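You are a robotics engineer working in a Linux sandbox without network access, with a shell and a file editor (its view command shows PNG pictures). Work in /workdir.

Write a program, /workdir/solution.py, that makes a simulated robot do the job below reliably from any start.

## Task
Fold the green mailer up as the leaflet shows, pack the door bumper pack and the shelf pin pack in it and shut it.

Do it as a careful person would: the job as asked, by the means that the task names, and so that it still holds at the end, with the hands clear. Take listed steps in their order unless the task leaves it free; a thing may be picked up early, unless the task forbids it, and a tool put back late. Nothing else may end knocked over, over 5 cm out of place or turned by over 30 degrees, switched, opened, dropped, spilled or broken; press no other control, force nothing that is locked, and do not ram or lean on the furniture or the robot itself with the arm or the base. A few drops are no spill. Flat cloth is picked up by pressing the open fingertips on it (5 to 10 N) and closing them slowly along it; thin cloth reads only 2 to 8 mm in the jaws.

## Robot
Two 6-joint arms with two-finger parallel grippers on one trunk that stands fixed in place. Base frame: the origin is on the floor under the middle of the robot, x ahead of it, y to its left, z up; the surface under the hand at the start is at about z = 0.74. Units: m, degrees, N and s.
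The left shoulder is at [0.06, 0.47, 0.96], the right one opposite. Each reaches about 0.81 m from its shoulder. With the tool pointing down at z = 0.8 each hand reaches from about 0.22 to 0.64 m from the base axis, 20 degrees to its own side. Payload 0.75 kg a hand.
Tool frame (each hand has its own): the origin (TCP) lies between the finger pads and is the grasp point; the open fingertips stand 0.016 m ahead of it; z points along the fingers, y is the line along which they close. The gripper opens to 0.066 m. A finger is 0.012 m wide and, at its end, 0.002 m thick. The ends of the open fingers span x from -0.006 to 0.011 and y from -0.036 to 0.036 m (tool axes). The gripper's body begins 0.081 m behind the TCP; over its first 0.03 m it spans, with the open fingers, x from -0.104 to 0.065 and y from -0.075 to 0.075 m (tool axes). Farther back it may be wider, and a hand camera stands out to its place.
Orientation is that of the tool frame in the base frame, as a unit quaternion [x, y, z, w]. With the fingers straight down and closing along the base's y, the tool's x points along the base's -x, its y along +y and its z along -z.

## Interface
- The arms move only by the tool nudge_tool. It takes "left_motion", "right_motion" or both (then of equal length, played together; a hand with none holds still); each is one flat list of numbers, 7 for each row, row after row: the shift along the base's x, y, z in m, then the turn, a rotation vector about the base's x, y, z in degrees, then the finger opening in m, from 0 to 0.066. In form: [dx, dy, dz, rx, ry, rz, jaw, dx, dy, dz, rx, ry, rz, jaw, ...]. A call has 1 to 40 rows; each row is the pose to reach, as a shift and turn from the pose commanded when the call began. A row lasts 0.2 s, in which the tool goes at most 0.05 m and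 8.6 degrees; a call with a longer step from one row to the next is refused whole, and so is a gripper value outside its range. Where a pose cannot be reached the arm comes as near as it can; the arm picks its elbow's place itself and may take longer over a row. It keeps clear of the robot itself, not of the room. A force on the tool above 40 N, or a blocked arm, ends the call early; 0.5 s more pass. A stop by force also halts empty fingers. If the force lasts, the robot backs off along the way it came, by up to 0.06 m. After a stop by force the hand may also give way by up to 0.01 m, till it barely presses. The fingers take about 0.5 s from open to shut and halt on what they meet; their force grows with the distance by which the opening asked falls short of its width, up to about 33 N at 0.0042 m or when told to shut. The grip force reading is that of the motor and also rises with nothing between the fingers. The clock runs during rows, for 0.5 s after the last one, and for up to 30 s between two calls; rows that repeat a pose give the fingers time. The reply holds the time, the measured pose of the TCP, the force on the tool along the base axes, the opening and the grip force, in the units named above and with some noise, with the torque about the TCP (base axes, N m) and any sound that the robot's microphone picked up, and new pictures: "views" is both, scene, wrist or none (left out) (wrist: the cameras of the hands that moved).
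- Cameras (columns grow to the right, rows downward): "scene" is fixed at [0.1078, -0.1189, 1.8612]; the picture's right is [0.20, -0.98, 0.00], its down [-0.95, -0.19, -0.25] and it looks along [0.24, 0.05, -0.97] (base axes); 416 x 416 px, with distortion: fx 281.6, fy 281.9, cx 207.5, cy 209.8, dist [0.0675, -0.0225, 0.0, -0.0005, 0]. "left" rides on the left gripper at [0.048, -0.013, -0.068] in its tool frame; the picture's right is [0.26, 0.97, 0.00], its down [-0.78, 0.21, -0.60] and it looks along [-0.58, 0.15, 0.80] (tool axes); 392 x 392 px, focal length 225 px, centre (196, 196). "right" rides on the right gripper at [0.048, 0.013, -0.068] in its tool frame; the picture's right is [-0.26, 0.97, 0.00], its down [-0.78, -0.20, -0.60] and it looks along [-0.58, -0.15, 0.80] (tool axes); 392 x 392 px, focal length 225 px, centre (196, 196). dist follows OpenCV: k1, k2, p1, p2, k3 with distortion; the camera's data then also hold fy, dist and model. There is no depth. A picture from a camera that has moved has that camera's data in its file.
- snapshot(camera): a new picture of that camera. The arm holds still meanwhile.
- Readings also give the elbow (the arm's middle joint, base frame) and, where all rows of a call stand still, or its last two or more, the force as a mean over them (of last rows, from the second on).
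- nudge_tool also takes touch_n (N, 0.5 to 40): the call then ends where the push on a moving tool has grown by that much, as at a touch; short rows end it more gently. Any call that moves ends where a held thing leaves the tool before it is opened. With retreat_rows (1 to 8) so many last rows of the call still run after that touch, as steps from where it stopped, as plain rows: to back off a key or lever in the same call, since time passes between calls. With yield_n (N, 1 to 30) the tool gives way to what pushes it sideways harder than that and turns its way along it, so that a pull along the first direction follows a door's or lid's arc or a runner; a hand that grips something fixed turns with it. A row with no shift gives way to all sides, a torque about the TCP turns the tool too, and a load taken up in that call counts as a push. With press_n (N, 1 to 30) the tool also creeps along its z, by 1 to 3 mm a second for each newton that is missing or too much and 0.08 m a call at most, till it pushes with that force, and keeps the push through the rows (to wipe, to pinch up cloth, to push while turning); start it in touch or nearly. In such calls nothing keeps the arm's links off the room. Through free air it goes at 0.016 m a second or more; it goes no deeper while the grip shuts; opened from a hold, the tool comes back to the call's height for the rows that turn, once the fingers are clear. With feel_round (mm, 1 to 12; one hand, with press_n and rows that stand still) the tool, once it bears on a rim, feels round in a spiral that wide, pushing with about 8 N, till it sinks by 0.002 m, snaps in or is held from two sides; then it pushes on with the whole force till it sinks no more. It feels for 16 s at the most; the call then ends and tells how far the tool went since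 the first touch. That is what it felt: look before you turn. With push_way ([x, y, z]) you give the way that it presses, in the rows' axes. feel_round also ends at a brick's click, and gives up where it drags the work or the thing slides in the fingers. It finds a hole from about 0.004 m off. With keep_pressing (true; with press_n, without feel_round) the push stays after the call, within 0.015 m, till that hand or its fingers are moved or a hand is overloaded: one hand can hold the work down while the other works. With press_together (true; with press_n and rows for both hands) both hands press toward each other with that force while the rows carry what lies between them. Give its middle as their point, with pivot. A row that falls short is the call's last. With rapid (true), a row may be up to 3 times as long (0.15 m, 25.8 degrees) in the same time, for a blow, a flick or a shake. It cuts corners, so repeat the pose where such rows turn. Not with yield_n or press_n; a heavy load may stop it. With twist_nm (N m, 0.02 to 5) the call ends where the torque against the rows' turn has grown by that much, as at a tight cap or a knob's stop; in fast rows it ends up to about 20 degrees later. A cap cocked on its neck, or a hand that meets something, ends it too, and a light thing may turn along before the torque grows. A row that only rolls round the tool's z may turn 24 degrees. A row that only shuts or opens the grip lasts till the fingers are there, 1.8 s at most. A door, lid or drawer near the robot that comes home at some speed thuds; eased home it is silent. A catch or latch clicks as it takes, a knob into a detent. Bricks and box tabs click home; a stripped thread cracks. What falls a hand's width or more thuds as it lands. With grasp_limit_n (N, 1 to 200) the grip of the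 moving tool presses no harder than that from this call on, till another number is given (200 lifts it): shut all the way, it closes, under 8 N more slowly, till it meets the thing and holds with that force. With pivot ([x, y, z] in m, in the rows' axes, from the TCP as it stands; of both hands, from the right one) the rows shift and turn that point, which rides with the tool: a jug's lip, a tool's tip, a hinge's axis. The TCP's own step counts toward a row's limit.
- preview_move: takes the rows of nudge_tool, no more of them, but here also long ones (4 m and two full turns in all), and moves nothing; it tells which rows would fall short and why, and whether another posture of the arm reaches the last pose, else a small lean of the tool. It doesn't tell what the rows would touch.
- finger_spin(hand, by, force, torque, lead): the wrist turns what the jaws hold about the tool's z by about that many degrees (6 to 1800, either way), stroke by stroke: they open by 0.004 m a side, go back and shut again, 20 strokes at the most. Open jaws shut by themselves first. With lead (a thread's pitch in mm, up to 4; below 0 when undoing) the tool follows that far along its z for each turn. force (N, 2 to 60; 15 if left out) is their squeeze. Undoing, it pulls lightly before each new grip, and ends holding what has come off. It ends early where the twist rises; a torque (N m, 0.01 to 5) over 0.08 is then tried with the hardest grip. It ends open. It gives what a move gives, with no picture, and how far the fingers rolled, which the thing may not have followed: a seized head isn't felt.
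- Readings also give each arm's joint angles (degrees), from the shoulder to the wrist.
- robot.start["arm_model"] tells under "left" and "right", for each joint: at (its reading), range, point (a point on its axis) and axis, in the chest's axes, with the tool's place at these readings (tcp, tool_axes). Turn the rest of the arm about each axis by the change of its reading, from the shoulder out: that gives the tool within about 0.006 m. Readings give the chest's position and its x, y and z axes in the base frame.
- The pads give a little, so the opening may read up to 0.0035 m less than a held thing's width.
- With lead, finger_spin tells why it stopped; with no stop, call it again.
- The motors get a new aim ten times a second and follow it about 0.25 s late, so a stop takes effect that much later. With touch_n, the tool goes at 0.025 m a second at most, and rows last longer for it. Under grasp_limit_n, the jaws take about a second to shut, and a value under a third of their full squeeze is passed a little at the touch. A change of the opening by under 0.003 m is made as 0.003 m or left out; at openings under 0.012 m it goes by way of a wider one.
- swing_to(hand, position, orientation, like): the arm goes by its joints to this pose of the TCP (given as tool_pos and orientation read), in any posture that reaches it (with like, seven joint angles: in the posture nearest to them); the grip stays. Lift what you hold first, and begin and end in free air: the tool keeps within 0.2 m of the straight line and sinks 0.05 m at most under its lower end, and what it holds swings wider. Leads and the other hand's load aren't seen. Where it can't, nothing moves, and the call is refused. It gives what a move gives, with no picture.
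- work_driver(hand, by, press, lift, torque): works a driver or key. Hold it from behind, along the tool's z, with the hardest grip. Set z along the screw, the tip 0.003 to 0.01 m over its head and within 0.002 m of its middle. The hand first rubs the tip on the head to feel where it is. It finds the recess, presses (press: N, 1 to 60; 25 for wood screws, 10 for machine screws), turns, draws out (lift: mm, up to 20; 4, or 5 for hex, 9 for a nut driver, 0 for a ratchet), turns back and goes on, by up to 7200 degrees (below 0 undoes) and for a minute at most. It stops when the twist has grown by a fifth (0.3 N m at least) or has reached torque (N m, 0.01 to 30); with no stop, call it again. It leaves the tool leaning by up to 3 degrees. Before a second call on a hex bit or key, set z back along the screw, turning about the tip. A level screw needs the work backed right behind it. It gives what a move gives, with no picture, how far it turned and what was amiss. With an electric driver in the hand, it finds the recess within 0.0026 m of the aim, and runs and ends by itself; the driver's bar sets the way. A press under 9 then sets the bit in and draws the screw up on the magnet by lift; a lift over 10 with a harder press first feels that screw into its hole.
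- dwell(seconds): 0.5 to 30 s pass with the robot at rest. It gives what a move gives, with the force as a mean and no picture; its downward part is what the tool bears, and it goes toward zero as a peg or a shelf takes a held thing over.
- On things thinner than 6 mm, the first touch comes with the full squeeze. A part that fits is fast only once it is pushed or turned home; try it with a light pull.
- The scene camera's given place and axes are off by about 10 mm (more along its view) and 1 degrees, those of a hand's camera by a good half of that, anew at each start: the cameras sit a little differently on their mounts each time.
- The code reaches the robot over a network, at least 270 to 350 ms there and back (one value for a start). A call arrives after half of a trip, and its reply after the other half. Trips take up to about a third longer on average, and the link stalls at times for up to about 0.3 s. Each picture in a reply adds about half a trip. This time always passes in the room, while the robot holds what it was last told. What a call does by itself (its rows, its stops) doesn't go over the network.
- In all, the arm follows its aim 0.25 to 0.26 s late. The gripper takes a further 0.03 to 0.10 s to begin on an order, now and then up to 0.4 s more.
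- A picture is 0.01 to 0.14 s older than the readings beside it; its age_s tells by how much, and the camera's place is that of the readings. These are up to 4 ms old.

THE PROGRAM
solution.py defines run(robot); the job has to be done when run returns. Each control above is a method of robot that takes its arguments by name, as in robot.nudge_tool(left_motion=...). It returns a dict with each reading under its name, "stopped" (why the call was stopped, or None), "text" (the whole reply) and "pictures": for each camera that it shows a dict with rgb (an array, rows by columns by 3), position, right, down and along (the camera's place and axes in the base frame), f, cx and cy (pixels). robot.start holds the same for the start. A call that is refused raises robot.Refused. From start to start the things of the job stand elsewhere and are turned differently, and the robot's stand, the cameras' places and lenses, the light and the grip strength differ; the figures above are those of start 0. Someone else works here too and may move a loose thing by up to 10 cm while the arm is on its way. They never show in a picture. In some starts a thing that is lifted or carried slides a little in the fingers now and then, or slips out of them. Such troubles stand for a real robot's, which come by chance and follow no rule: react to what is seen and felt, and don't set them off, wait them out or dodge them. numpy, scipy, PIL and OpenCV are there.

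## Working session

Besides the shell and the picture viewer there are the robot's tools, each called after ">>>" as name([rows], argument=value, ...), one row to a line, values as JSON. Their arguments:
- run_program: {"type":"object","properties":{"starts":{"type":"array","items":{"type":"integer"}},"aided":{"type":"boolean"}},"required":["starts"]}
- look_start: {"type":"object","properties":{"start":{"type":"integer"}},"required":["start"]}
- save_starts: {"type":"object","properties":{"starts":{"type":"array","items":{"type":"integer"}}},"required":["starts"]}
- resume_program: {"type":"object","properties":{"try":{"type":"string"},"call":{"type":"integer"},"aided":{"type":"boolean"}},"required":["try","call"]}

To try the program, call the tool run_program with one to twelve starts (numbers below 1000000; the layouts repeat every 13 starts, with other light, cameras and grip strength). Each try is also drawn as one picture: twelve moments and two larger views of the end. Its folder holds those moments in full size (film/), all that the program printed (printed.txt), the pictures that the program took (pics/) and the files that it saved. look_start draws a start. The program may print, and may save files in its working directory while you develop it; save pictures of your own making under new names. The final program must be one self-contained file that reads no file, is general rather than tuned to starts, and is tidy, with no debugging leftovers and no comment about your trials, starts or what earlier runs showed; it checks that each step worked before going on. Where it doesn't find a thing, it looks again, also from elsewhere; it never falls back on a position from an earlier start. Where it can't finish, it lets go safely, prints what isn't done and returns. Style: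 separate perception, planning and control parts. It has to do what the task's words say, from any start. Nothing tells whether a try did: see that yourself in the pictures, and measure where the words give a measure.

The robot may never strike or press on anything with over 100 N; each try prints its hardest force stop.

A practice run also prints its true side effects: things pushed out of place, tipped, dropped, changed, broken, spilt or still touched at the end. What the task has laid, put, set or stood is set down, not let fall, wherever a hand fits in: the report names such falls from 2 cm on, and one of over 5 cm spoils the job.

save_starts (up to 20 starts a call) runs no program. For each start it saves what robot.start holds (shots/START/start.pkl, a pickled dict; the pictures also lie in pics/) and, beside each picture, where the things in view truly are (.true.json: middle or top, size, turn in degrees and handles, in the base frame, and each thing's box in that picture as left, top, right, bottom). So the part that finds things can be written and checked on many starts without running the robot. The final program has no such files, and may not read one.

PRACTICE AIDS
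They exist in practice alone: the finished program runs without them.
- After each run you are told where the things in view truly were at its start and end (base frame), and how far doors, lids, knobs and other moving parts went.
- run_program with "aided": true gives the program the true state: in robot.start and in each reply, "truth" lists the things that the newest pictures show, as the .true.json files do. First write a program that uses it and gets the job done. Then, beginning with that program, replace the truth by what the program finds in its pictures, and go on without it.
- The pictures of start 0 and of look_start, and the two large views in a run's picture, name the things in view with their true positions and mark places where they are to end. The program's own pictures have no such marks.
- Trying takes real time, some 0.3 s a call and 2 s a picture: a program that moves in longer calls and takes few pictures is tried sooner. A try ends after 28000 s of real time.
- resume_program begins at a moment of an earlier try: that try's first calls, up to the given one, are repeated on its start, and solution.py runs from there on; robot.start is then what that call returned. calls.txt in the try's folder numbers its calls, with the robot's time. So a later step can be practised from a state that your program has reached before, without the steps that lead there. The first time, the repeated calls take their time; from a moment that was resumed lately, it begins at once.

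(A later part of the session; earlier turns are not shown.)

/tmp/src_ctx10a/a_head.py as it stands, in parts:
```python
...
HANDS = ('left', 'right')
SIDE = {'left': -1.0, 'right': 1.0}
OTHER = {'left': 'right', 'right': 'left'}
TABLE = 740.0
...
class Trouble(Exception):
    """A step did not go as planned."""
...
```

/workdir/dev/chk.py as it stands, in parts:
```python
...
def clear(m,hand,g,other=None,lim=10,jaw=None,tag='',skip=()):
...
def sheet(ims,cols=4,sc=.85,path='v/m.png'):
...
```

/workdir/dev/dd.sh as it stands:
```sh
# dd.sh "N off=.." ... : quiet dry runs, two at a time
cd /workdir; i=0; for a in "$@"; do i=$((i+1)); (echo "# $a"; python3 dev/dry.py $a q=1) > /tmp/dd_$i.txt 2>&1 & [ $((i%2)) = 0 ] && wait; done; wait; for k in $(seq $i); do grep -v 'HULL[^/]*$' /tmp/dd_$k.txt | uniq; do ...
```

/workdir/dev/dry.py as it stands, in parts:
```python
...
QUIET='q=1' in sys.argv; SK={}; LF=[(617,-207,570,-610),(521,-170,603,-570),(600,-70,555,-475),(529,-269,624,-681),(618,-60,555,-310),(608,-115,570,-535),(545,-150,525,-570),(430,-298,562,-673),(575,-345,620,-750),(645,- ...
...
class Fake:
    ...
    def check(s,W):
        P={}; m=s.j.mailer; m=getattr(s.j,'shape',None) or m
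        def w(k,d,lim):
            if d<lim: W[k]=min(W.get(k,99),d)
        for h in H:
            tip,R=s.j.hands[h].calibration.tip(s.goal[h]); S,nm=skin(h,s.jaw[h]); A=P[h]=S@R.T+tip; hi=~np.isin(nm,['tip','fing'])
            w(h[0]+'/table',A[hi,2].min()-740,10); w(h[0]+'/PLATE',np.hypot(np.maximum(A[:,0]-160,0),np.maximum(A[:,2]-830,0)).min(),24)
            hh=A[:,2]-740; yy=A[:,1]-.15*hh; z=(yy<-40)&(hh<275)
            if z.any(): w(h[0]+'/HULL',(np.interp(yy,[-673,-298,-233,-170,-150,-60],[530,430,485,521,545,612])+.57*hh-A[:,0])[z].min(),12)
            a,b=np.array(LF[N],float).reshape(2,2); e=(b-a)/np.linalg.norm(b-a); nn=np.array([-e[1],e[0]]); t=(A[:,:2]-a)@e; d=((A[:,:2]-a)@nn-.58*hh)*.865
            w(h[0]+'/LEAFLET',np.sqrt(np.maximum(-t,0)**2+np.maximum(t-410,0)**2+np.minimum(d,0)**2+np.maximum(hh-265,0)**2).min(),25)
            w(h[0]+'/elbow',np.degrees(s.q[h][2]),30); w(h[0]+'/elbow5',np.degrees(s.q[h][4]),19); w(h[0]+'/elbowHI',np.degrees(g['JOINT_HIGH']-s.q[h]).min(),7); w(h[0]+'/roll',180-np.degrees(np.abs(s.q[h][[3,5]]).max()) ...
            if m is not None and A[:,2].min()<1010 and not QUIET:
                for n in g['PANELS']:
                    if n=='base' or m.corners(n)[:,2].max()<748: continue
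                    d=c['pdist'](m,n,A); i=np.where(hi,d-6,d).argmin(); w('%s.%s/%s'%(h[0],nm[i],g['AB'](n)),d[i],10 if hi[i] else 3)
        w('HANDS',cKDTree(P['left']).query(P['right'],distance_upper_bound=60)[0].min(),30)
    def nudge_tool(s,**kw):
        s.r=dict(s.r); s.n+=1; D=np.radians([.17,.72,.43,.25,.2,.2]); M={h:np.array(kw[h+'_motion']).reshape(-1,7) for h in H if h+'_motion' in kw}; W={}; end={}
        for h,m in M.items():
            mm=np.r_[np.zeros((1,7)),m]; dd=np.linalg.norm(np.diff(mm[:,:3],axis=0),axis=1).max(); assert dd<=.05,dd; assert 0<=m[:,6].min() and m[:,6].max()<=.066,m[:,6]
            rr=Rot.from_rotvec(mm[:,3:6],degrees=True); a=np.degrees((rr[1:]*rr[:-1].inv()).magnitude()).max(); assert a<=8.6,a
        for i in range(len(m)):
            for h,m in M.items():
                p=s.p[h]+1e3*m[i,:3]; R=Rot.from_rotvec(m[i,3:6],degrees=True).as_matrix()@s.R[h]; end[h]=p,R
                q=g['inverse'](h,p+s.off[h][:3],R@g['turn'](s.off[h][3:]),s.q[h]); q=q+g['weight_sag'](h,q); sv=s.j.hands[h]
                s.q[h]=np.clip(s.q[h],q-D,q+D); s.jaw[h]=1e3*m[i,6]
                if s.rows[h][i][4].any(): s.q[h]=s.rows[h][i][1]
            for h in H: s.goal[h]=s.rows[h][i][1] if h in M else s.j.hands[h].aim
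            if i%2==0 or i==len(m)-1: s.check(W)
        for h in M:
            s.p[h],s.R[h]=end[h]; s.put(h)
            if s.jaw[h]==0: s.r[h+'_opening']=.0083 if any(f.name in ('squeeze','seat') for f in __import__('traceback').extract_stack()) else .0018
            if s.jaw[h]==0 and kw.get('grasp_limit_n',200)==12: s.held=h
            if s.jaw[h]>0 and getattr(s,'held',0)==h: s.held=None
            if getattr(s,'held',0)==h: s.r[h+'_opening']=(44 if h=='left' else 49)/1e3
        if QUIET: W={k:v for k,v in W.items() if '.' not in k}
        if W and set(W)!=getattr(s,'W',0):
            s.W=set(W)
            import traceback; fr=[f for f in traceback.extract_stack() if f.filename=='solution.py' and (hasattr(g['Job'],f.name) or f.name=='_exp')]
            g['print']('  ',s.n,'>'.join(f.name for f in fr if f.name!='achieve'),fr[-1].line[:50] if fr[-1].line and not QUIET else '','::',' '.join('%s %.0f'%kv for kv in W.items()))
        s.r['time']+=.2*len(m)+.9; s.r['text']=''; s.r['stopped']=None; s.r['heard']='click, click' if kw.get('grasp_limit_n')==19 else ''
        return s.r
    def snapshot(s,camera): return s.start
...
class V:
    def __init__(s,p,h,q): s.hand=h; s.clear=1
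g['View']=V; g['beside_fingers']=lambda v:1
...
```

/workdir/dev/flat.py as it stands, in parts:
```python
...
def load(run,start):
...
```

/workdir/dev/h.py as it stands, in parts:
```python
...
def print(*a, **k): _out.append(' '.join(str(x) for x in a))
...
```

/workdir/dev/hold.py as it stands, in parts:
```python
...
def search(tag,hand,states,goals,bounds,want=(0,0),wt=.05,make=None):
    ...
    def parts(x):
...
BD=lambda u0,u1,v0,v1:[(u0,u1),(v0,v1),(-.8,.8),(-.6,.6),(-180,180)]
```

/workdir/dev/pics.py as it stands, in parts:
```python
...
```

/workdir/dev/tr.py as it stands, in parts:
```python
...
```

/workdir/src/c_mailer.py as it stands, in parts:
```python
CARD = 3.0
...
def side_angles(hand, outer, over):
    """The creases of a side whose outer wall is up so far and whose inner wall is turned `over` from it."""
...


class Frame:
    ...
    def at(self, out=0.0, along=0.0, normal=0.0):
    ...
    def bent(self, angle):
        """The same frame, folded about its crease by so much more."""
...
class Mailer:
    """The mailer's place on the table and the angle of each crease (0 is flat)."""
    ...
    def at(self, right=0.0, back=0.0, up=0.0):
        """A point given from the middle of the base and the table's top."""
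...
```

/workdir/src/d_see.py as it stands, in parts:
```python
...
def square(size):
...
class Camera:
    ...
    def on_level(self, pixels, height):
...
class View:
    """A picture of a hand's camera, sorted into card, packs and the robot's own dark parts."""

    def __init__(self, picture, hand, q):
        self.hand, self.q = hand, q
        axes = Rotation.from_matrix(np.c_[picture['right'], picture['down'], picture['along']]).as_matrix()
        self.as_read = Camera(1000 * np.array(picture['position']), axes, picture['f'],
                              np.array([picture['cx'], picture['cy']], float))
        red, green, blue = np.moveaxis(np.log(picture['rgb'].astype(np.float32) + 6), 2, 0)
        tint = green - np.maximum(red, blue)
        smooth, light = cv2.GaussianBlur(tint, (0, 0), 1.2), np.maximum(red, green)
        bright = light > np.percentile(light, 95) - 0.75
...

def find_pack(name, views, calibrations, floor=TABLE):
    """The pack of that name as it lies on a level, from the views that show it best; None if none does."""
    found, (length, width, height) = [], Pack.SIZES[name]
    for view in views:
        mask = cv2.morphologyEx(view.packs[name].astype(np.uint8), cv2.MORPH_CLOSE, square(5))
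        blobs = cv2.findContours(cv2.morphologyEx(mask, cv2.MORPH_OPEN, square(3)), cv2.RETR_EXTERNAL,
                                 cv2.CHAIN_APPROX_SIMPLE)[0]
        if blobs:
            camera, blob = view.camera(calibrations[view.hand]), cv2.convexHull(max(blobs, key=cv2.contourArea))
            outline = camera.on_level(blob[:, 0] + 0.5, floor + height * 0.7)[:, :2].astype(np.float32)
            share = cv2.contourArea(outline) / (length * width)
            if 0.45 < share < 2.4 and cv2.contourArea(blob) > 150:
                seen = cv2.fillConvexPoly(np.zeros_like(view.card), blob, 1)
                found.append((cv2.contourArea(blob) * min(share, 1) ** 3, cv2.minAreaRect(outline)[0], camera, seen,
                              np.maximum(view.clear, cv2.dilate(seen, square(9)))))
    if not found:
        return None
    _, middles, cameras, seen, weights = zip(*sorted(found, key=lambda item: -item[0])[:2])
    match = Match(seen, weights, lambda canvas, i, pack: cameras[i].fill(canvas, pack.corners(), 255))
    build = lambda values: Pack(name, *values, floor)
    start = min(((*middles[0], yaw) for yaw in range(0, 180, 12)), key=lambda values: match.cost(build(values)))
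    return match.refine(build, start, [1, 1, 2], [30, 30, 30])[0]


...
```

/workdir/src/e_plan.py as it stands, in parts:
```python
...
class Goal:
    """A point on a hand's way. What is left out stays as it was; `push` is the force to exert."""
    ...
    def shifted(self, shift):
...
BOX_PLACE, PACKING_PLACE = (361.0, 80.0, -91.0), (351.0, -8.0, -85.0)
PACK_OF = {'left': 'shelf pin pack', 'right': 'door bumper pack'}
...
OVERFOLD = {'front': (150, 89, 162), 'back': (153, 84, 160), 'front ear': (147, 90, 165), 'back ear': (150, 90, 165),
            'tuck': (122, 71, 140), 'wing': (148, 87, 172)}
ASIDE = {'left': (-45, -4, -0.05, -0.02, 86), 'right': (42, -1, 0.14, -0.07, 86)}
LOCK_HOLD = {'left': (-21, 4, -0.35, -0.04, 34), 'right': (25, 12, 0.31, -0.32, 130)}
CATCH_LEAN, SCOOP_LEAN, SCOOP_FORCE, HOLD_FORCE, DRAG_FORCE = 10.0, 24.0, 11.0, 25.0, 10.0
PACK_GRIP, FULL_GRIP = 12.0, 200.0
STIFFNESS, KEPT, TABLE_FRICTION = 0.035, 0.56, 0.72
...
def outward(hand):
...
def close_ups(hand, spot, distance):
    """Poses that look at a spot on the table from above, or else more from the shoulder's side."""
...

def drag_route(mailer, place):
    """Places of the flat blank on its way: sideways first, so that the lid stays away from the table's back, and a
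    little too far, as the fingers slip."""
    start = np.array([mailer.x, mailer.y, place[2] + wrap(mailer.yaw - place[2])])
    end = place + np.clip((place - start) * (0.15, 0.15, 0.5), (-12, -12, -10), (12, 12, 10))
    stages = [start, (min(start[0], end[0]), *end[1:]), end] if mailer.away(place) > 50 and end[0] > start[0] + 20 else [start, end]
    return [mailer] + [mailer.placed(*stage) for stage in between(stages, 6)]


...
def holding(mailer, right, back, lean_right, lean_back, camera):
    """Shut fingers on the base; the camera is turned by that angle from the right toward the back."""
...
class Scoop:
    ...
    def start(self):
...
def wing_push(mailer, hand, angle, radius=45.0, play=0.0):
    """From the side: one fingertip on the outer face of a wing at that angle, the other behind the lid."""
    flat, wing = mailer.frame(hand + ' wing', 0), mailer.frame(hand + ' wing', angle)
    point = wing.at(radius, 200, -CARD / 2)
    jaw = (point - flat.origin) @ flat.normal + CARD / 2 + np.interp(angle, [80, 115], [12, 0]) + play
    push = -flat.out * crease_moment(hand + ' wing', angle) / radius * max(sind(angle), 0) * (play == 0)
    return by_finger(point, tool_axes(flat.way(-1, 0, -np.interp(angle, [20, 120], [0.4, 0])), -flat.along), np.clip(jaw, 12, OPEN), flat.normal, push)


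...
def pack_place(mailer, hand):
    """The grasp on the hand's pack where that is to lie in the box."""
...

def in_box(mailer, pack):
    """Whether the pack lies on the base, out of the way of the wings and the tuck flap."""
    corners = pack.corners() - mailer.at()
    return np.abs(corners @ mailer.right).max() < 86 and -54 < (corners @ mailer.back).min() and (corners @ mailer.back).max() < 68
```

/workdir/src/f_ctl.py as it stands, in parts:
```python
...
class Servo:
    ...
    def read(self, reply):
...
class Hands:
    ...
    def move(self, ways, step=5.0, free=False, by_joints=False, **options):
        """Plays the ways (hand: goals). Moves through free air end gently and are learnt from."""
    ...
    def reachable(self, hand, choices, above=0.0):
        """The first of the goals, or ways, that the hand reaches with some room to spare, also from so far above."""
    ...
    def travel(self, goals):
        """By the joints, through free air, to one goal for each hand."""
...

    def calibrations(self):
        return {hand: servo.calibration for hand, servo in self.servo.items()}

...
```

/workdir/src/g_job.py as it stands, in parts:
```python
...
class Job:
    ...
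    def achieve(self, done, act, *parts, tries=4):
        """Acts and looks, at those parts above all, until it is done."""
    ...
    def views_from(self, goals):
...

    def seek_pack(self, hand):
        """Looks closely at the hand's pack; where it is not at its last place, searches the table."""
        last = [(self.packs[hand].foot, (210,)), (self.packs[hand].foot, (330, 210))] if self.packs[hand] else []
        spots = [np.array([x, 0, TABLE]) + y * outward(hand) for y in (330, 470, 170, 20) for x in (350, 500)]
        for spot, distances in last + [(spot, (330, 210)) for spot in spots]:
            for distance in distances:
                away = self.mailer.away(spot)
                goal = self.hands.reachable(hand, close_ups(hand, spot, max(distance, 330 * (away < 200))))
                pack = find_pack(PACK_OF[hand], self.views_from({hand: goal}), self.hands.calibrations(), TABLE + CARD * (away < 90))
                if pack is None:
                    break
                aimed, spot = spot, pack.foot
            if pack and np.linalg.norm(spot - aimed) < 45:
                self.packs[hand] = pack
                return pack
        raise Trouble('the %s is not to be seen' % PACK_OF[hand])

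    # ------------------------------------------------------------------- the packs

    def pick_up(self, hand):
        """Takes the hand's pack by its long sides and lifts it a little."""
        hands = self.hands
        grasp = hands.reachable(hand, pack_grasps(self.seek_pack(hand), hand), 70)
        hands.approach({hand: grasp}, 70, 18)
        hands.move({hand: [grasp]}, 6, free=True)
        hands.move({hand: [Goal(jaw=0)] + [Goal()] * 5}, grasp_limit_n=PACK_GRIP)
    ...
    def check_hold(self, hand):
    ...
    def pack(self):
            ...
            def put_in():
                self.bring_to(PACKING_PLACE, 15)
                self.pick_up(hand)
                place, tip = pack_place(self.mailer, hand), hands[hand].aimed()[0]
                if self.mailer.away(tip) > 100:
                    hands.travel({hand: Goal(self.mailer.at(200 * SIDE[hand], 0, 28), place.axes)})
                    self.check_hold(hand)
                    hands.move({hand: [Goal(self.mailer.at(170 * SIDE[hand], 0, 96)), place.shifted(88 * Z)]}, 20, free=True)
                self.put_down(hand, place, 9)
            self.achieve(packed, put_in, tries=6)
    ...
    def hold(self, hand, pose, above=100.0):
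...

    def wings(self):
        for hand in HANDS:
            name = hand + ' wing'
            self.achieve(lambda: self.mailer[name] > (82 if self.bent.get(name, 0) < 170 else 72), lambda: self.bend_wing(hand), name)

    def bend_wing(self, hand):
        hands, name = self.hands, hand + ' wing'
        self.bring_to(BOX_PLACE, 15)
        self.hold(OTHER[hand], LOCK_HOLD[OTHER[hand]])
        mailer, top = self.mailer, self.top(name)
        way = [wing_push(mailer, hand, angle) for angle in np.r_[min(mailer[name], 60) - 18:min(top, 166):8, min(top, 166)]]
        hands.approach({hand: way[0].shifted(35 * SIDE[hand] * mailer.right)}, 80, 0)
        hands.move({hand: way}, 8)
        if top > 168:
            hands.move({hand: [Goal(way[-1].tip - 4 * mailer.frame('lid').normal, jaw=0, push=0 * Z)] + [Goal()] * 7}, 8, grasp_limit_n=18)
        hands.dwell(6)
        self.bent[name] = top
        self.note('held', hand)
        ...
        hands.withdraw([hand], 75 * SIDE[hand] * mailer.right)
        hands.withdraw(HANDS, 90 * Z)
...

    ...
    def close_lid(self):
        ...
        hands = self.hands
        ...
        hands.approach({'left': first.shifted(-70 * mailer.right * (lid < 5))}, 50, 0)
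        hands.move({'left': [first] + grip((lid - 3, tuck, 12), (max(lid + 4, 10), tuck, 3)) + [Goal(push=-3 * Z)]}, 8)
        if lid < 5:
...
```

View /workdir/v/m.png

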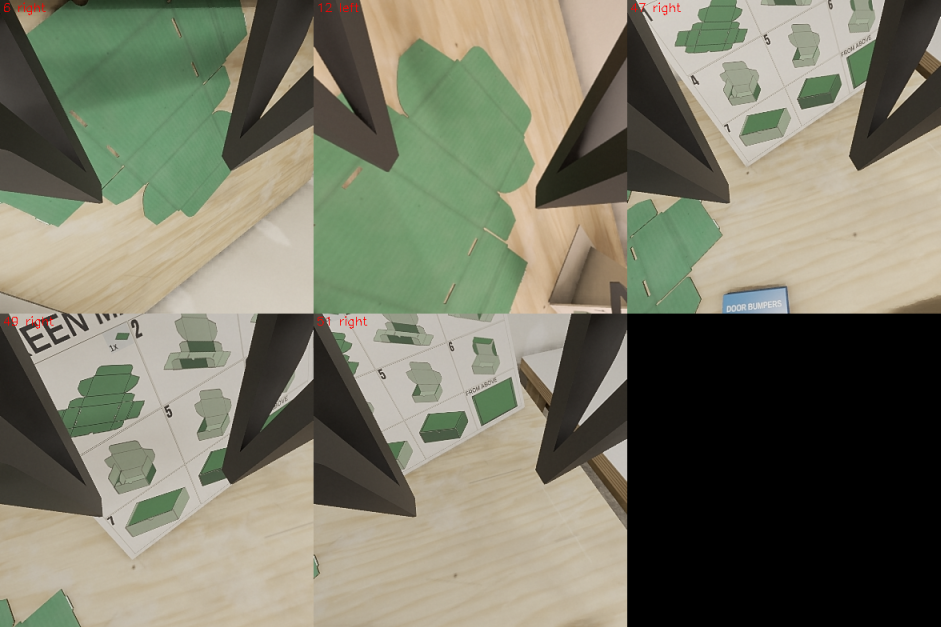

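```bash
cd /workdir; python3 dev/tr.py 053_start28 right 457 474 | cut -c1-170; python3 - <<'E'
import pickle
L=pickle.load(open('/workdir/runs/053_start28/log.pkl','rb'))
for n,kw,r,i in L:
    if 458<=i<=470 and n!='snapshot': print(i,r.get('stopped'),r.get('heard'), [l for l in r['text'].split('\n') if 'row' in l or 'slip' in l][:1])
E
ls runs/053_start28/film
```

```text
458 nudge 10 r [368.4 -25.7 72.7] F [-0.1 -1.9 1.8] op 66.0 aim [368.4 -25.7 72.7]
459 nudge 4 r [368.1 -25.2 39.7] F [0.1 0.2 1.8] op 66.0 aim [368.1 -25.2 39.7]
460 nudge 5 r [368.3 -24.2 22.9] F [0.1 0.8 1.9] op 66.0 aim [368.3 -24.2 22.9]
461 nudge 5 r [368.1 -25. 4.9] F [-0. 0.7 2.3] op 66.0 aim [368.1 -25. 4.9]
462 nudge 6 r [368. -26.2 4. ] F [1. 0.7 1.9] op 48.8 aim [368.1 -25. 4.9]
463 nudge 3 r [369.4 -22.6 22.7] F [-0.3 0.2 -2.6] op 48.8 aim [367.9 -23.7 21. ]
464 nudge 28 r [198.9 1.2 27.3] F [ 1.9 -2.6 0.1] op 48.8 aim [198.9 1.2 27.3]
465 nudge 13 r [36.7 5.5 97.5] F [ 4. -3.1 -0.6] op 48.8 aim [36.7 5.5 97.5]
466 nudge 8 r [34.2 3.6 19.8] F [0.1 0.4 0.8] op 37.2 aim [34.2 3.6 19.8]
467 nudge 3 r [31.3 7.4 24.3] F [-0.1 -0.1 0.9] op 37.2 aim [31.3 7.4 24.3]
468 nudge 3 r [31.7 7.7 23.9] F [ 1.8 -2.3 0.6] op 37.2 aim [31.3 7.4 24.3]
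469 nudge 3 r [31.7 7.8 23.8] F [ 2.5 -2.5 0.1] op 37.2 aim [31.3 7.4 24.3]
470 nudge 5 r [31.7 7.9 23.7] F [ 2. -1.6 0.8] op 37.2 aim [31.3 7.4 24.3]
471 nudge 3 r [30. 9.9 25. ] F [ 3.7 -3. 0.7] op 36.3 aim [31.7 7.9 23.7]
472 nudge 3 r [30.6 9.7 24.6] F [ 1.7 -1.4 -0.3] op 66.0 aim [31.7 7.9 23.7]
473 nudge 9 r [30.3 -4.8 94.4] F [ 0.2 0.4 -2.4] op 66.0 aim [30.3 -4.8 94.4]
474 nudge 6 r [ 32.5 -5.1 110.3] F [-1. 0.8 -1.8] op 66.0 aim [ 32.5 -5.1 110.3]
458 None None []
459 None None []
460 None None []
461 None None []
462 None None []
463 None None []
464 None None []
465 None None []
466 stopped in row 7 (right hand): the held thing left the tool; the commanded pose is now the measured one None ['stopped in row 7 (right hand): the held thing left the tool; the commanded pose is now the measured one']
467 None None []
468 None None []
469 None None []
470 None None []
00_0s.png
01_45s.png
02_127s.png
03_187s.png
04_264s.png
05_424s.png
06_600s.png
07_928s.png
08_1087s.png
09_1274s.png
10_1571s.png
11_1827s.png
```

```bash
cd /workdir; python3 dev/pics.py 053_start21 343 373 403 c=3 s=0.9; cp v/m.png v/m1.png; python3 dev/pics.py 053_start22 413 432 450 c=3 s=0.9; python3 -c "
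import cv2,numpy as np
cv2.imwrite('v/m.png',np.vstack([cv2.imread('v/m1.png'),cv2.imread('v/m.png')]))"; python3 dev/tr.py 053_start21 left 336 343 | cut -c1-150; cat > /tmp/t.py <<'E'
exec(open('/workdir/dev/chk.py').read())
for lid in (-37,-28):
  for lw in (5,85):
    m=Mailer(*BOX_PLACE,{'front':90,'back':90,'lid':lid,'tuck':70,'left wing':lw,'right wing':5,'left front ear':90,'right front ear':90,'left back ear':90,'right back ear':90,**side_angles('left',90,180),**side_angles('right',90,180)})
    for h in HANDS:
        for up in (0,24,60,100): clear(m,h,holding(m,*LOCK_HOLD[h]).shifted(up*Z),lim=14,tag='%d %d %d'%(lid,lw,up))
E
python3 /tmp/t.py | sed 's/r[0-9]* *\[.*\]//'
```

```text
336 nudge 9 l [-148.7 -91.3 256.3] F [ 1. 0.9 -0.5] op 65.8 aim [-148.2 -90.3 256.8]
337 nudge 40 l [-167.1 108.4 200.2] F [-1.2 -2.2 1.5] op 12.5 aim [-167.7 107.9 200.1]
338 nudge 3 l [-172.5 115.7 198.6] F [ 0.1 -2.7 1.2] op 12.5 aim [-172.5 115.7 198.6]
339 nudge 5 l [-174.5 117.4 136.9] F [-0.5 -1.9 0.4] op 12.5 aim [-174.5 117.4 136.9]
340 nudge 5 l [-173.6 115.8 118.1] F [-0.4 -3.1 2.2] op 12.5 aim [-173.6 115.8 118.1]
341 nudge 25 l [-73.9 109.3 132.6] F [-10.6 -2.5 2.3] op 27.0 aim [-55.1 94.7 131.8]
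342 dwell l [-73.1 110.4 132.5] F [-9.4 -1.5 1.5] op 27.0
-37 5 0 l  rail/lid 7; rail/left outer 11; rail/left top 11; rail/left inner 13; rail/left wing 9
-37 5 24 l  
-37 5 60 l  
-37 5 100 l  
-37 5 0 r  rail/right outer 12; rail/right top 12; rail/right inner 13; d405/front 11; d405/right front ear 12; d405/right outer 8; d405/right top 10; d405/right inner 12
-37 5 24 r  
-37 5 60 r  
-37 5 100 r  
-37 85 0 l  rail/lid 7; rail/left outer 11; rail/left top 11; rail/left inner 13; rail/left wing -1
-37 85 24 l  rail/left wing -1
-37 85 60 l  rail/left wing -1
-37 85 100 l  
-37 85 0 r  rail/right outer 12; rail/right top 12; rail/right inner 13; d405/front 11; d405/right front ear 12; d405/right outer 8; d405/right top 10; d405/right inner 12
-37 85 24 r  
-37 85 60 r  
-37 85 100 r  
-28 5 0 l  rail/lid 4; rail/left outer 11; rail/left top 11; rail/left inner 13; rail/left wing 6
-28 5 24 l  
-28 5 60 l  
-28 5 100 l  
-28 5 0 r  rail/right outer 12; rail/right top 12; rail/right inner 13; d405/front 11; d405/right front ear 12; d405/right outer 8; d405/right top 10; d405/right inner 12
-28 5 24 r  
-28 5 60 r  
-28 5 100 r  
-28 85 0 l  rail/lid 4; rail/left outer 11; rail/left top 11; rail/left inner 13; rail/left wing -1
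-28 85 24 l  rail/left wing -1
-28 85 60 l  rail/left wing -1
-28 85 100 l  rail/left wing 4
-28 85 0 r  rail/right outer 12; rail/right top 12; rail/right inner 13; d405/front 11; d405/right front ear 12; d405/right outer 8; d405/right top 10; d405/right inner 12
-28 85 24 r  
-28 85 60 r  
-28 85 100 r  
```

View /workdir/v/m.png

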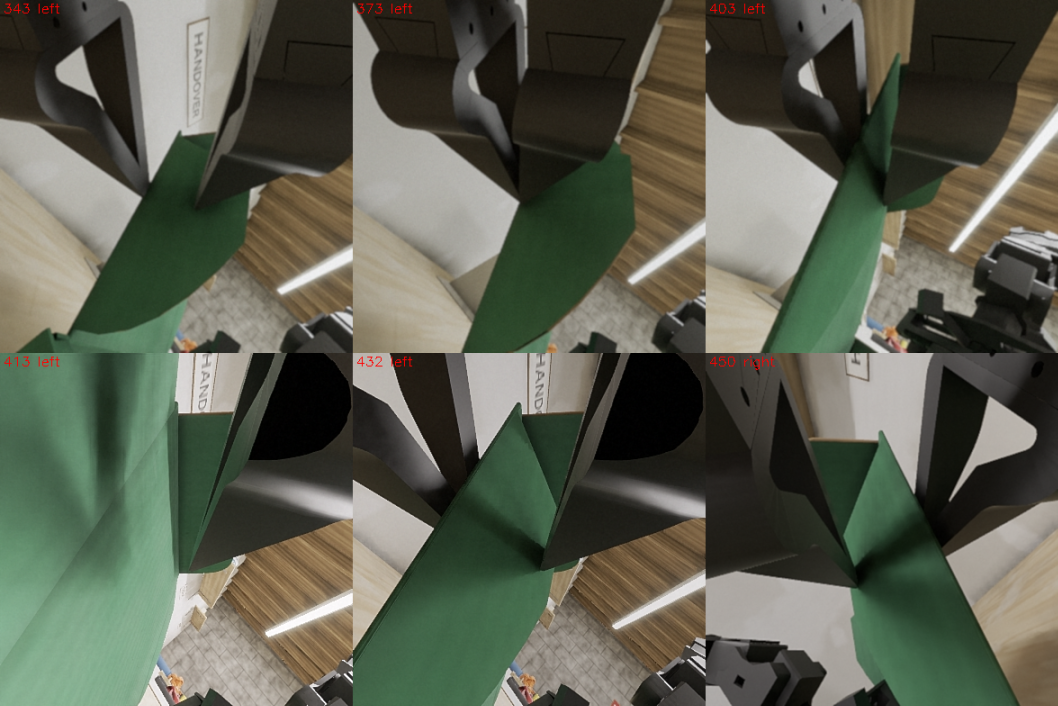

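```bash
cd /workdir
cat dev/hold.py
```

```text
exec(open('dev/chk.py').read())
from scipy.spatial import cKDTree
from scipy.optimize import differential_evolution
def panel_points(m,skip=('base',)):
    out=[]
    for n in PANELS:
        if n in skip: continue
        o=PANELS[n].outline; g=np.mgrid[o[:,0].min():o[:,0].max():4,o[:,1].min():o[:,1].max():4].reshape(2,-1).T
        g=g[[cv2.pointPolygonTest(o.astype('f4'),tuple(map(float,p)),False)>=0 for p in g]]
        e=np.vstack([np.linspace(a,b,int(np.linalg.norm(b-a)/3)+2) for a,b in zip(o,np.roll(o,-1,0))]); g=np.r_[g,e]; f=m.frame(n)
        out.append(f.origin+g[:,:1]*f.out+g[:,1:]*f.along)
    return np.vstack(out)
def skin(hand,jaw):
    out=[]
    for k,b in hand_parts(hand,jaw).items():
        n=9 if k in('rail','body','d405','fing+','fing-') else 4; t=np.linspace(0,1,n); e=sum((g.ravel()%1==0)*1 for g in np.meshgrid(t,t,t)); out.append(_samp(b,n)[e>=2 if n==9 else e>=1])
    return np.vstack(out)
def search(tag,hand,states,goals,bounds,want=(0,0),wt=.05,make=None):
    m=states[0]; A=cKDTree(np.vstack([panel_points(k) for k in states])); B=cKDTree(np.vstack([np.vstack(list(cloud(OTHER[hand],g).values())) for g in goals])); P0=skin(hand,0); hi=P0[:,2]<-60
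    def parts(x):
        g=(make or holding)(m,*x); P=P0@g.axes.T+g.tip; q=inverse(hand,g.tip-16*g.axes[:,2],g.axes)
        if q is None: return [-50]
        return [A.query(P,distance_upper_bound=30)[0].min()-1.5,B.query(P,distance_upper_bound=70)[0].min()-22,P[hi,2].min()-746,np.hypot(np.maximum(P[:,0]-160,0),np.maximum(P[:,2]-830,0)).min()-25,np.degrees(min((q-JOINT_LOW).min(),(JOINT_HIGH-q).min(),(q[2]-.55),q[4]-.2,2.85-abs(q[5])))-4,50]
    r=differential_evolution(lambda x:-min(min(parts(x)),18)+wt*np.hypot(x[0]-want[0],x[1]-want[1])+3*np.hypot(x[2],x[3]),bounds,popsize=12,maxiter=30,seed=1,polish=False)
    x=np.round(r.x,2); print(tag,hand,'(%.0f, %.0f, %.2f, %.2f, %.0f)'%tuple(x),'card/other/table/plate/joint/leaflet',np.minimum(parts(x),99)); return (make or holding)(m,*x)
BD=lambda u0,u1,v0,v1:[(u0,u1),(v0,v1),(-.8,.8),(-.6,.6),(-180,180)]
```

```bash
cd /workdir; python3 - <<'E'
def sub(f, a, b, n=1):
    s=open(f).read(); assert s.count(a)>=1, (f,a); open(f,'w').write(s.replace(a,b) if n==0 else s.replace(a,b,n))
p='src/e_plan.py'
sub(p,'np.interp(angle, [80, 115], [12, 0]) + play','np.interp(angle, [110, 134], [20, 0]) + play')
sub(p,"'wing': (148, 87, 172)","'wing': (155, 91, 172)")
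E
cat > /tmp/t.py <<'E'
exec(open('/workdir/dev/hold.py').read())
B={'front':90,'back':90,'tuck':70,'left front ear':90,'right front ear':90,'left back ear':90,'right back ear':90,**side_angles('left',90,180),**side_angles('right',90,180)}
for holder in HANDS:
    w=OTHER[holder]
    S=[Mailer(*BOX_PLACE,{**B,'lid':lid,holder+' wing':a,w+' wing':b}) for lid in (-38,-24) for a,b in ((5,5),(75,90),(100,155))]
    G=[wing_push(m,w,a) for m in (S[0],S[3]) for a in (0,60,100,130,160)]
    g=search('wing',holder,S,G,BD(-70,70,-30,50),(0,45),.1)
    for up in (0,25,60,100): clear(S[4],holder,g.shifted(up*Z),G[-1],lim=12,tag=str(up))
    print('present'); clear(S[4],holder,holding(S[4],*LOCK_HOLD[holder]),G[-1],lim=12)
E
time python3 /tmp/t.py
```

```text
wing left (0, 33, -0.00, -0.37, 91) card/other/table/plate/joint/leaflet [17.7 25.9 44.1 60.3 21.4 50. ]
0 l r468  [  56   42   90  -27   40 -104] 
25 l r468  [  56   38   90  -25   42 -106] 
60 l r470  [  56   35   90  -23   46 -108] 
100 l r476  [  56   31   88  -21   52 -111] 
present
 l r422  [ 45  35 103  26  29 148] rail/lid 2; rail/left outer 11; rail/left top 11; rail/left wing -1
wing right (31, 8, 0.28, -0.28, 112) card/other/table/plate/joint/leaflet [11.2 99.  40.6 46.2 11.6 50. ]
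0 r r528  [  62   51   70  -10   38 -131] rail/right outer 11; rail/right top 11
25 r r528  [  62   49   70  -10   41 -132] 
60 r r529  [  62   45   70   -9   45 -133] 
100 r r534  [  62   42   68   -8   50 -134] 
present
 r r528  [  62   52   70  -13   36 -148] rail/right outer 12; rail/right top 12; rail/right wing 5; d405/front 11; d405/right outer 8; d405/right top 10; d405/right inner 12
real	0m38.060s
user	0m38.026s
sys	0m0.054s
```

```bash
cd /workdir; cat > /tmp/t.py <<'E'
exec(open('/workdir/dev/chk.py').read())
import json,os
ims=[]
S=[pickle.load(open(f'/workdir/shots/{n}/start.pkl','rb')) for n in range(13)]
for n in (0,2,3,5,7,9,11,12):
    p=S[n]['pictures']['scene']; v=View(p,None,None); im=p['rgb'][...,::-1].copy()
    for k,c in (('door bumper pack',(0,0,255)),('shelf pin pack',(255,0,255))):
        e=cv2.morphologyEx(v.packs[k].astype('u1'),cv2.MORPH_DILATE,square(5))-cv2.morphologyEx(v.packs[k].astype('u1'),cv2.MORPH_DILATE,square(3)); im[e>0]=c
    ims.append(im)
sheet(ims,4,.75)
E
python3 /tmp/t.py
```

```text
(no output)
```

View /workdir/v/m.png

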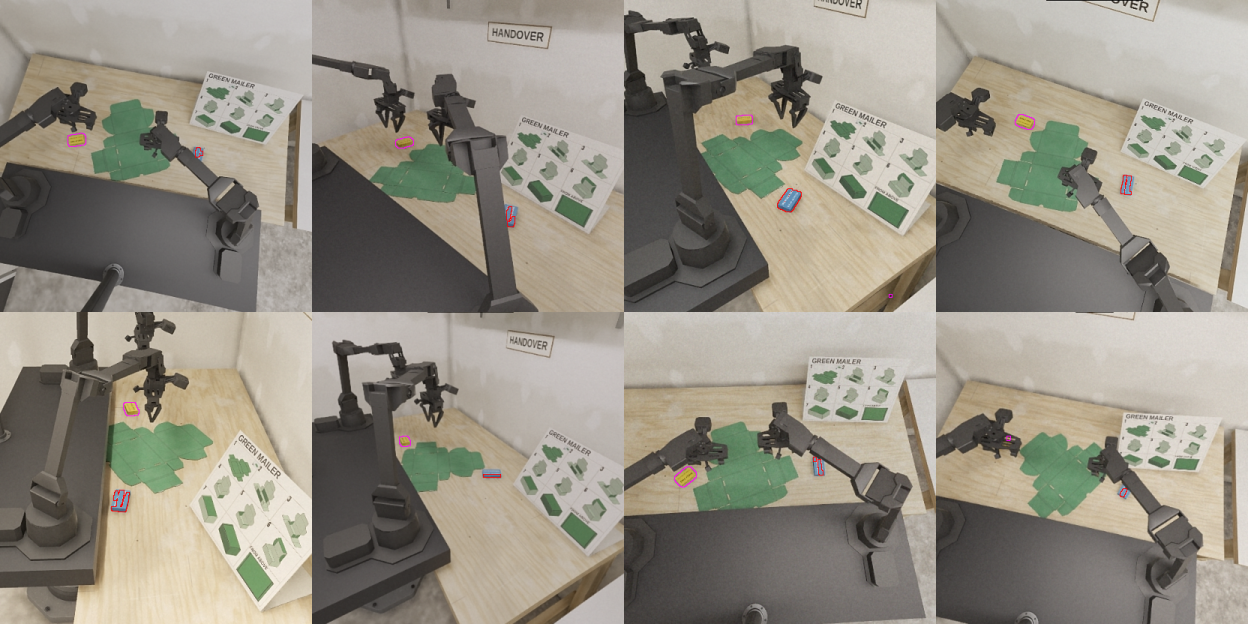

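```bash
cd /workdir; python3 dev/pics.py 053_start28 457 484 496 500 c=4 s=0.7
```

```text
(no output)
```

View /workdir/v/m.png

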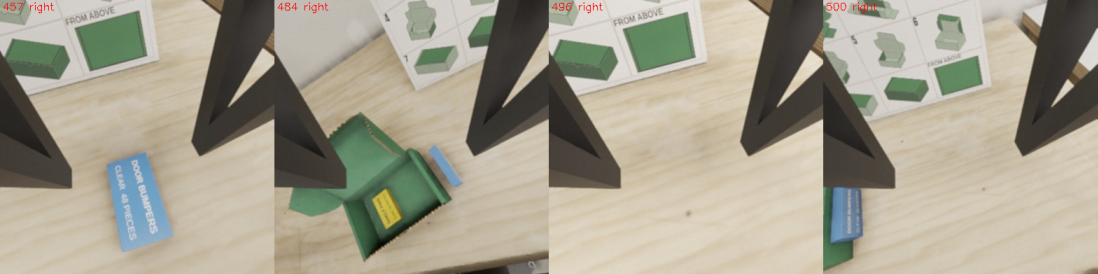

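```bash
cd /workdir; cat > dev/ed.py <<'E'
def sub(f, a, b, n=1):
    f='/workdir/'+f; s=open(f).read(); assert s.count(a)>=1, (f,a); open(f,'w').write(s.replace(a,b) if n==0 else s.replace(a,b,n))
def cut(f, a, b, new):
    f='/workdir/'+f; s=open(f).read(); i=s.index(a); j=s.index(b,i+1) if b else len(s); open(f,'w').write(s[:i]+new+s[j:])
A,B,C,D,P,F,G='src/a_head.py src/b_arm.py src/c_mailer.py src/d_see.py src/e_plan.py src/f_ctl.py src/g_job.py'.split()
E
python3 - <<'E'
exec(open('/workdir/dev/ed.py').read())
sub(D,'''"""A picture of a hand's camera, sorted into card, packs and the robot's own dark parts."""

    def __init__(self, picture, hand, q):''','''"""A picture of a hand's camera, or of the scene camera, sorted into card, packs and the robot's own dark parts."""

    def __init__(self, picture, hand=None, q=None):''')
sub(D,'''def find_pack(name, views''','''def pack_blobs(name, view):
    """Outlines of the patches that have the colour of that pack, the largest first."""
    mask = cv2.morphologyEx(view.packs[name].astype(np.uint8), cv2.MORPH_CLOSE, square(5))
    blobs = cv2.findContours(cv2.morphologyEx(mask, cv2.MORPH_OPEN, square(3)), cv2.RETR_EXTERNAL, cv2.CHAIN_APPROX_SIMPLE)[0]
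    return sorted(map(cv2.convexHull, blobs), key=cv2.contourArea, reverse=True)


def glimpse(name, views):
    """Rough place on the table of as much of the pack as one of the views shows; None if none does."""
    for view in views:
        for blob in pack_blobs(name, view):
            outline = view.as_read.on_level(blob[:, 0] + 0.5, TABLE + 12)[:, :2].astype(np.float32)
            x, y = cv2.minAreaRect(outline)[0]
            if 300 < cv2.contourArea(outline) < 16000 and 160 < x < 720 and abs(y) < 680:
                return np.array([x, y, TABLE])
    return None


def find_pack(name, views''')
sub(D,'''        mask = cv2.morphologyEx(view.packs[name].astype(np.uint8), cv2.MORPH_CLOSE, square(5))
        blobs = cv2.findContours(cv2.morphologyEx(mask, cv2.MORPH_OPEN, square(3)), cv2.RETR_EXTERNAL,
                                 cv2.CHAIN_APPROX_SIMPLE)[0]
        if blobs:
            camera, blob = view.camera(calibrations[view.hand]), cv2.convexHull(max(blobs, key=cv2.contourArea))
''','''        for blob in pack_blobs(name, view)[:1]:
            camera = view.camera(calibrations[view.hand])
''')
sub(F,'''    def calibrations(self):''','''    def scene(self):
        return View(self.robot.snapshot(camera='scene')['pictures']['scene'])

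    def calibrations(self):''')
cut(G,'    def seek_pack(','    # ------------------------------------------------------------------- the packs','''    def seek_pack(self, hand):
        """Looks closely at the hand's pack: at its last place, wherever a camera glimpses it, or all over the table."""
        hands, name = self.hands, PACK_OF[hand]
        last = self.packs[hand].foot if self.packs[hand] else glimpse(name, [hands.scene()])
        for spot, distance in [(last, CLOSE)] * (last is not None) + [(spot, FAR) for spot in search_spots(hand)]:
            for _ in range(4):
                away = self.mailer.away(spot)
                views = self.views_from({hand: hands.reachable(hand, close_ups(hand, spot, FAR if away < 200 else distance))})
                pack = find_pack(name, views, hands.calibrations(), TABLE + CARD * (away < 90))
                if pack and distance == CLOSE and np.linalg.norm(pack.foot - spot) < 45:
                    self.packs[hand] = pack
                    return pack
                spot, distance = pack.foot if pack else glimpse(name, views + [hands.scene()]), CLOSE
                if spot is None:
                    break
        raise Trouble('the %s is not to be seen' % name)

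''')
sub(P,'def drag_route(','''def search_spots(hand):
    return [np.array([x, 0, TABLE]) + y * outward(hand) for y in (330, 480, 170, 20) for x in (280, 450)]


def drag_route(''')
sub(P,'PACK_GRIP, FULL_GRIP','CLOSE, FAR = 210.0, 330.0\nPACK_GRIP, FULL_GRIP')
sub(P,'CATCH_LEAN, SCOOP_LEAN,',"WING_HOLD = {'left': (0, 33, 0, -0.37, 91), 'right': (31, 8, 0.28, -0.28, 112)}\nCATCH_LEAN, SCOOP_LEAN,")
sub(G,'''                    hands.travel({hand: Goal(self.mailer.at(200 * SIDE[hand], 0, 28), place.axes)})
                    self.check_hold(hand)
                    hands.move({hand: [Goal(self.mailer.at(170 * SIDE[hand], 0, 96)), place.shifted(88 * Z)]}, 20, free=True)
''','''                    beside, *over = pack_route(self.mailer, hand)
                    hands.travel({hand: beside})
                    self.check_hold(hand)
                    hands.move({hand: over}, 20, free=True)
''')
sub(P,'def in_box(','''def pack_route(mailer, hand):
    """A pack stays low till it is beside the box; then it goes over the side wall, in front of the lid's wing."""
    place = pack_place(mailer, hand)
    return [place.shifted(mailer.way(right * SIDE[hand], back, up))
            for right, back, up in ((165, -20, 20), (135, -26, 84), (0, -26, 84), (0, 0, 76))]


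def in_box(''')
cut(G,'    def wings(','    def bend_wing(','''    def wings(self):
        names = {hand: hand + ' wing' for hand in HANDS}
        open_wings = lambda: [hand for hand, name in names.items() if self.mailer[name] < (84 if self.bent.get(name, 0) < 170 else 72)]
        self.achieve(lambda: not open_wings(), lambda: self.bend_wing(open_wings()[0]), *names.values(), tries=7)

''')
sub(G,'''        self.hold(OTHER[hand], LOCK_HOLD[OTHER[hand]])
        mailer, top = self.mailer, self.top(name)
        way = [wing_push(mailer, hand, angle) for angle in np.r_[min(mailer[name], 60) - 18:''','''        self.hold(OTHER[hand], WING_HOLD[OTHER[hand]])
        mailer, top = self.mailer, self.top(name)
        way = [wing_push(mailer, hand, angle) for angle in np.r_[min(mailer[name], 70) - 35:''')
sub(G,"+ [Goal(push=-3 * Z)]}, 8)","+ [Goal(push=-6 * Z)]}, 8)")
sub('dev/dry.py',"    def __init__(s,p,h,q): s.hand=h; s.clear=1","    def __init__(s,p,h=None,q=None): s.hand=h; s.clear=1")
sub('dev/dry.py',"""            if m is not None and A[:,2].min()<1010 and not QUIET:
""","""            if getattr(s,'held',0)==h:
                L,Wd,Ht=g['Pack'].SIZES[g['PACK_OF'][h]]; K=np.array([(x,y,z) for x in np.linspace(-L/2,L/2,7) for y in (-Wd/2,0,Wd/2) for z in (-5,13)]); xa=g['unit'](R[:,0]*(1,1,0)); K=tip+K[:,:1]*xa+K[:,1:2]*R[:,1]+K[:,2:]*g['Z']
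                for n in g['PANELS']:
                    if n!='base': w('PACK/'+g['AB'](n),c['pdist'](m,n,K).min(),12)
            if m is not None and A[:,2].min()<1010 and not QUIET:
""")
E
python3 dev/build.py 0 12; python3 dev/dry.py 9 w=230 | sed -n '/step 9/,$p'
```

```text
== step 9 fold the tuck flap call 264 t 820
   215 tuck>bend_tuck hands.move({'left': [tuck_pinch(mailer, 'left', st :: l.tip/tuck -1
   216 tuck>bend_tuck hands.move({'left': [tuck_pinch(mailer, 'left', an :: l.tip/tuck -1 l.fing/tuck 1 l.fing/lw 0 l.carr/lw -1
   217 tuck>bend_tuck hands.move({'left': [tuck_pinch(mailer, 'left', re :: l.fing/lw -1 l.carr/lw 0
== step 10 fold the wings call 282 t 885
   229 wings>bend_wing hands.move({hand: way}, 8) :: l.tip/lw 1 l.tip/lid -1 l.carr/lw 7 l.cam/lw 4
   230 wings>bend_wing hands.move({hand: [wing_push(mailer, hand, angle,  :: l.cam/lw 6
   243 wings>bend_wing hands.approach({hand: way[0].shifted(35 * SIDE[han :: r/HULL 7
   244 wings>bend_wing hands.move({hand: way}, 8) :: r.tip/rw -0 r.tip/lid -1 r.carr/rw 3
   245 wings>bend_wing hands.move({hand: [wing_push(mailer, hand, angle,  :: r.carr/rw 8
   246 wings>bend_wing hands.withdraw([hand], 75 * SIDE[hand] * mailer.ri :: r/HULL 10
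== step 11 put the packs in call 317 t 1011
   253 pack>bring_to>carry hands.move({hand: [Goal(jaw=0)] + [Goal()] * 3}) :: l.tip/front -1
   254 pack>bring_to>carry hands.move({hand: [wall_pinch(mailer, hand).shifte :: l.tip/lo -1 l.tip/lt 0 l.tip/lfe -1 l.fing/lt 1 l.fing/li -1 l.tip/front -1 l.fing/front -1
   255 pack>bring_to>carry hands.move({hand: [wall_pinch(self.mailer, hand).s :: l.tip/front -1
   282 pack>put_down hands.move({hand: [goal, Goal(), Goal(jaw=min(hand :: r.carr/rt 9 r.carr/ri 9
== step 12 shut the lid call 368 t 1128
   288 shut>close_lid hands.press({'right': wall_press(mailer)}, 10) :: r.tip/front -0
   293 shut>close_lid hands.move({'left': [first] + grip((lid - 3, tuck, :: r.tip/front -0 l.tip/lid -1 l.tip/tuck -1 l.fing/lw -1 l.fing/lid -1
   294 shut>close_lid hands.withdraw(['right'], mailer.way(110, -10, 70) :: l.fing/lw 0 r.tip/front -0
   295 shut>close_lid hands.travel({'right': viewing('right', mailer.at( :: l.fing/lw 0
   296 shut>close_lid hands.move({'left': grip(*pair)}, 8) :: l.fing/lw 1 l.carr/lw 7
   299 shut>close_lid hands.move({'left': grip(stages[-1], (72, 112, 25) :: l.tip/front 2
== end call 393 t 1217
dry 303 calls 1217 s
```

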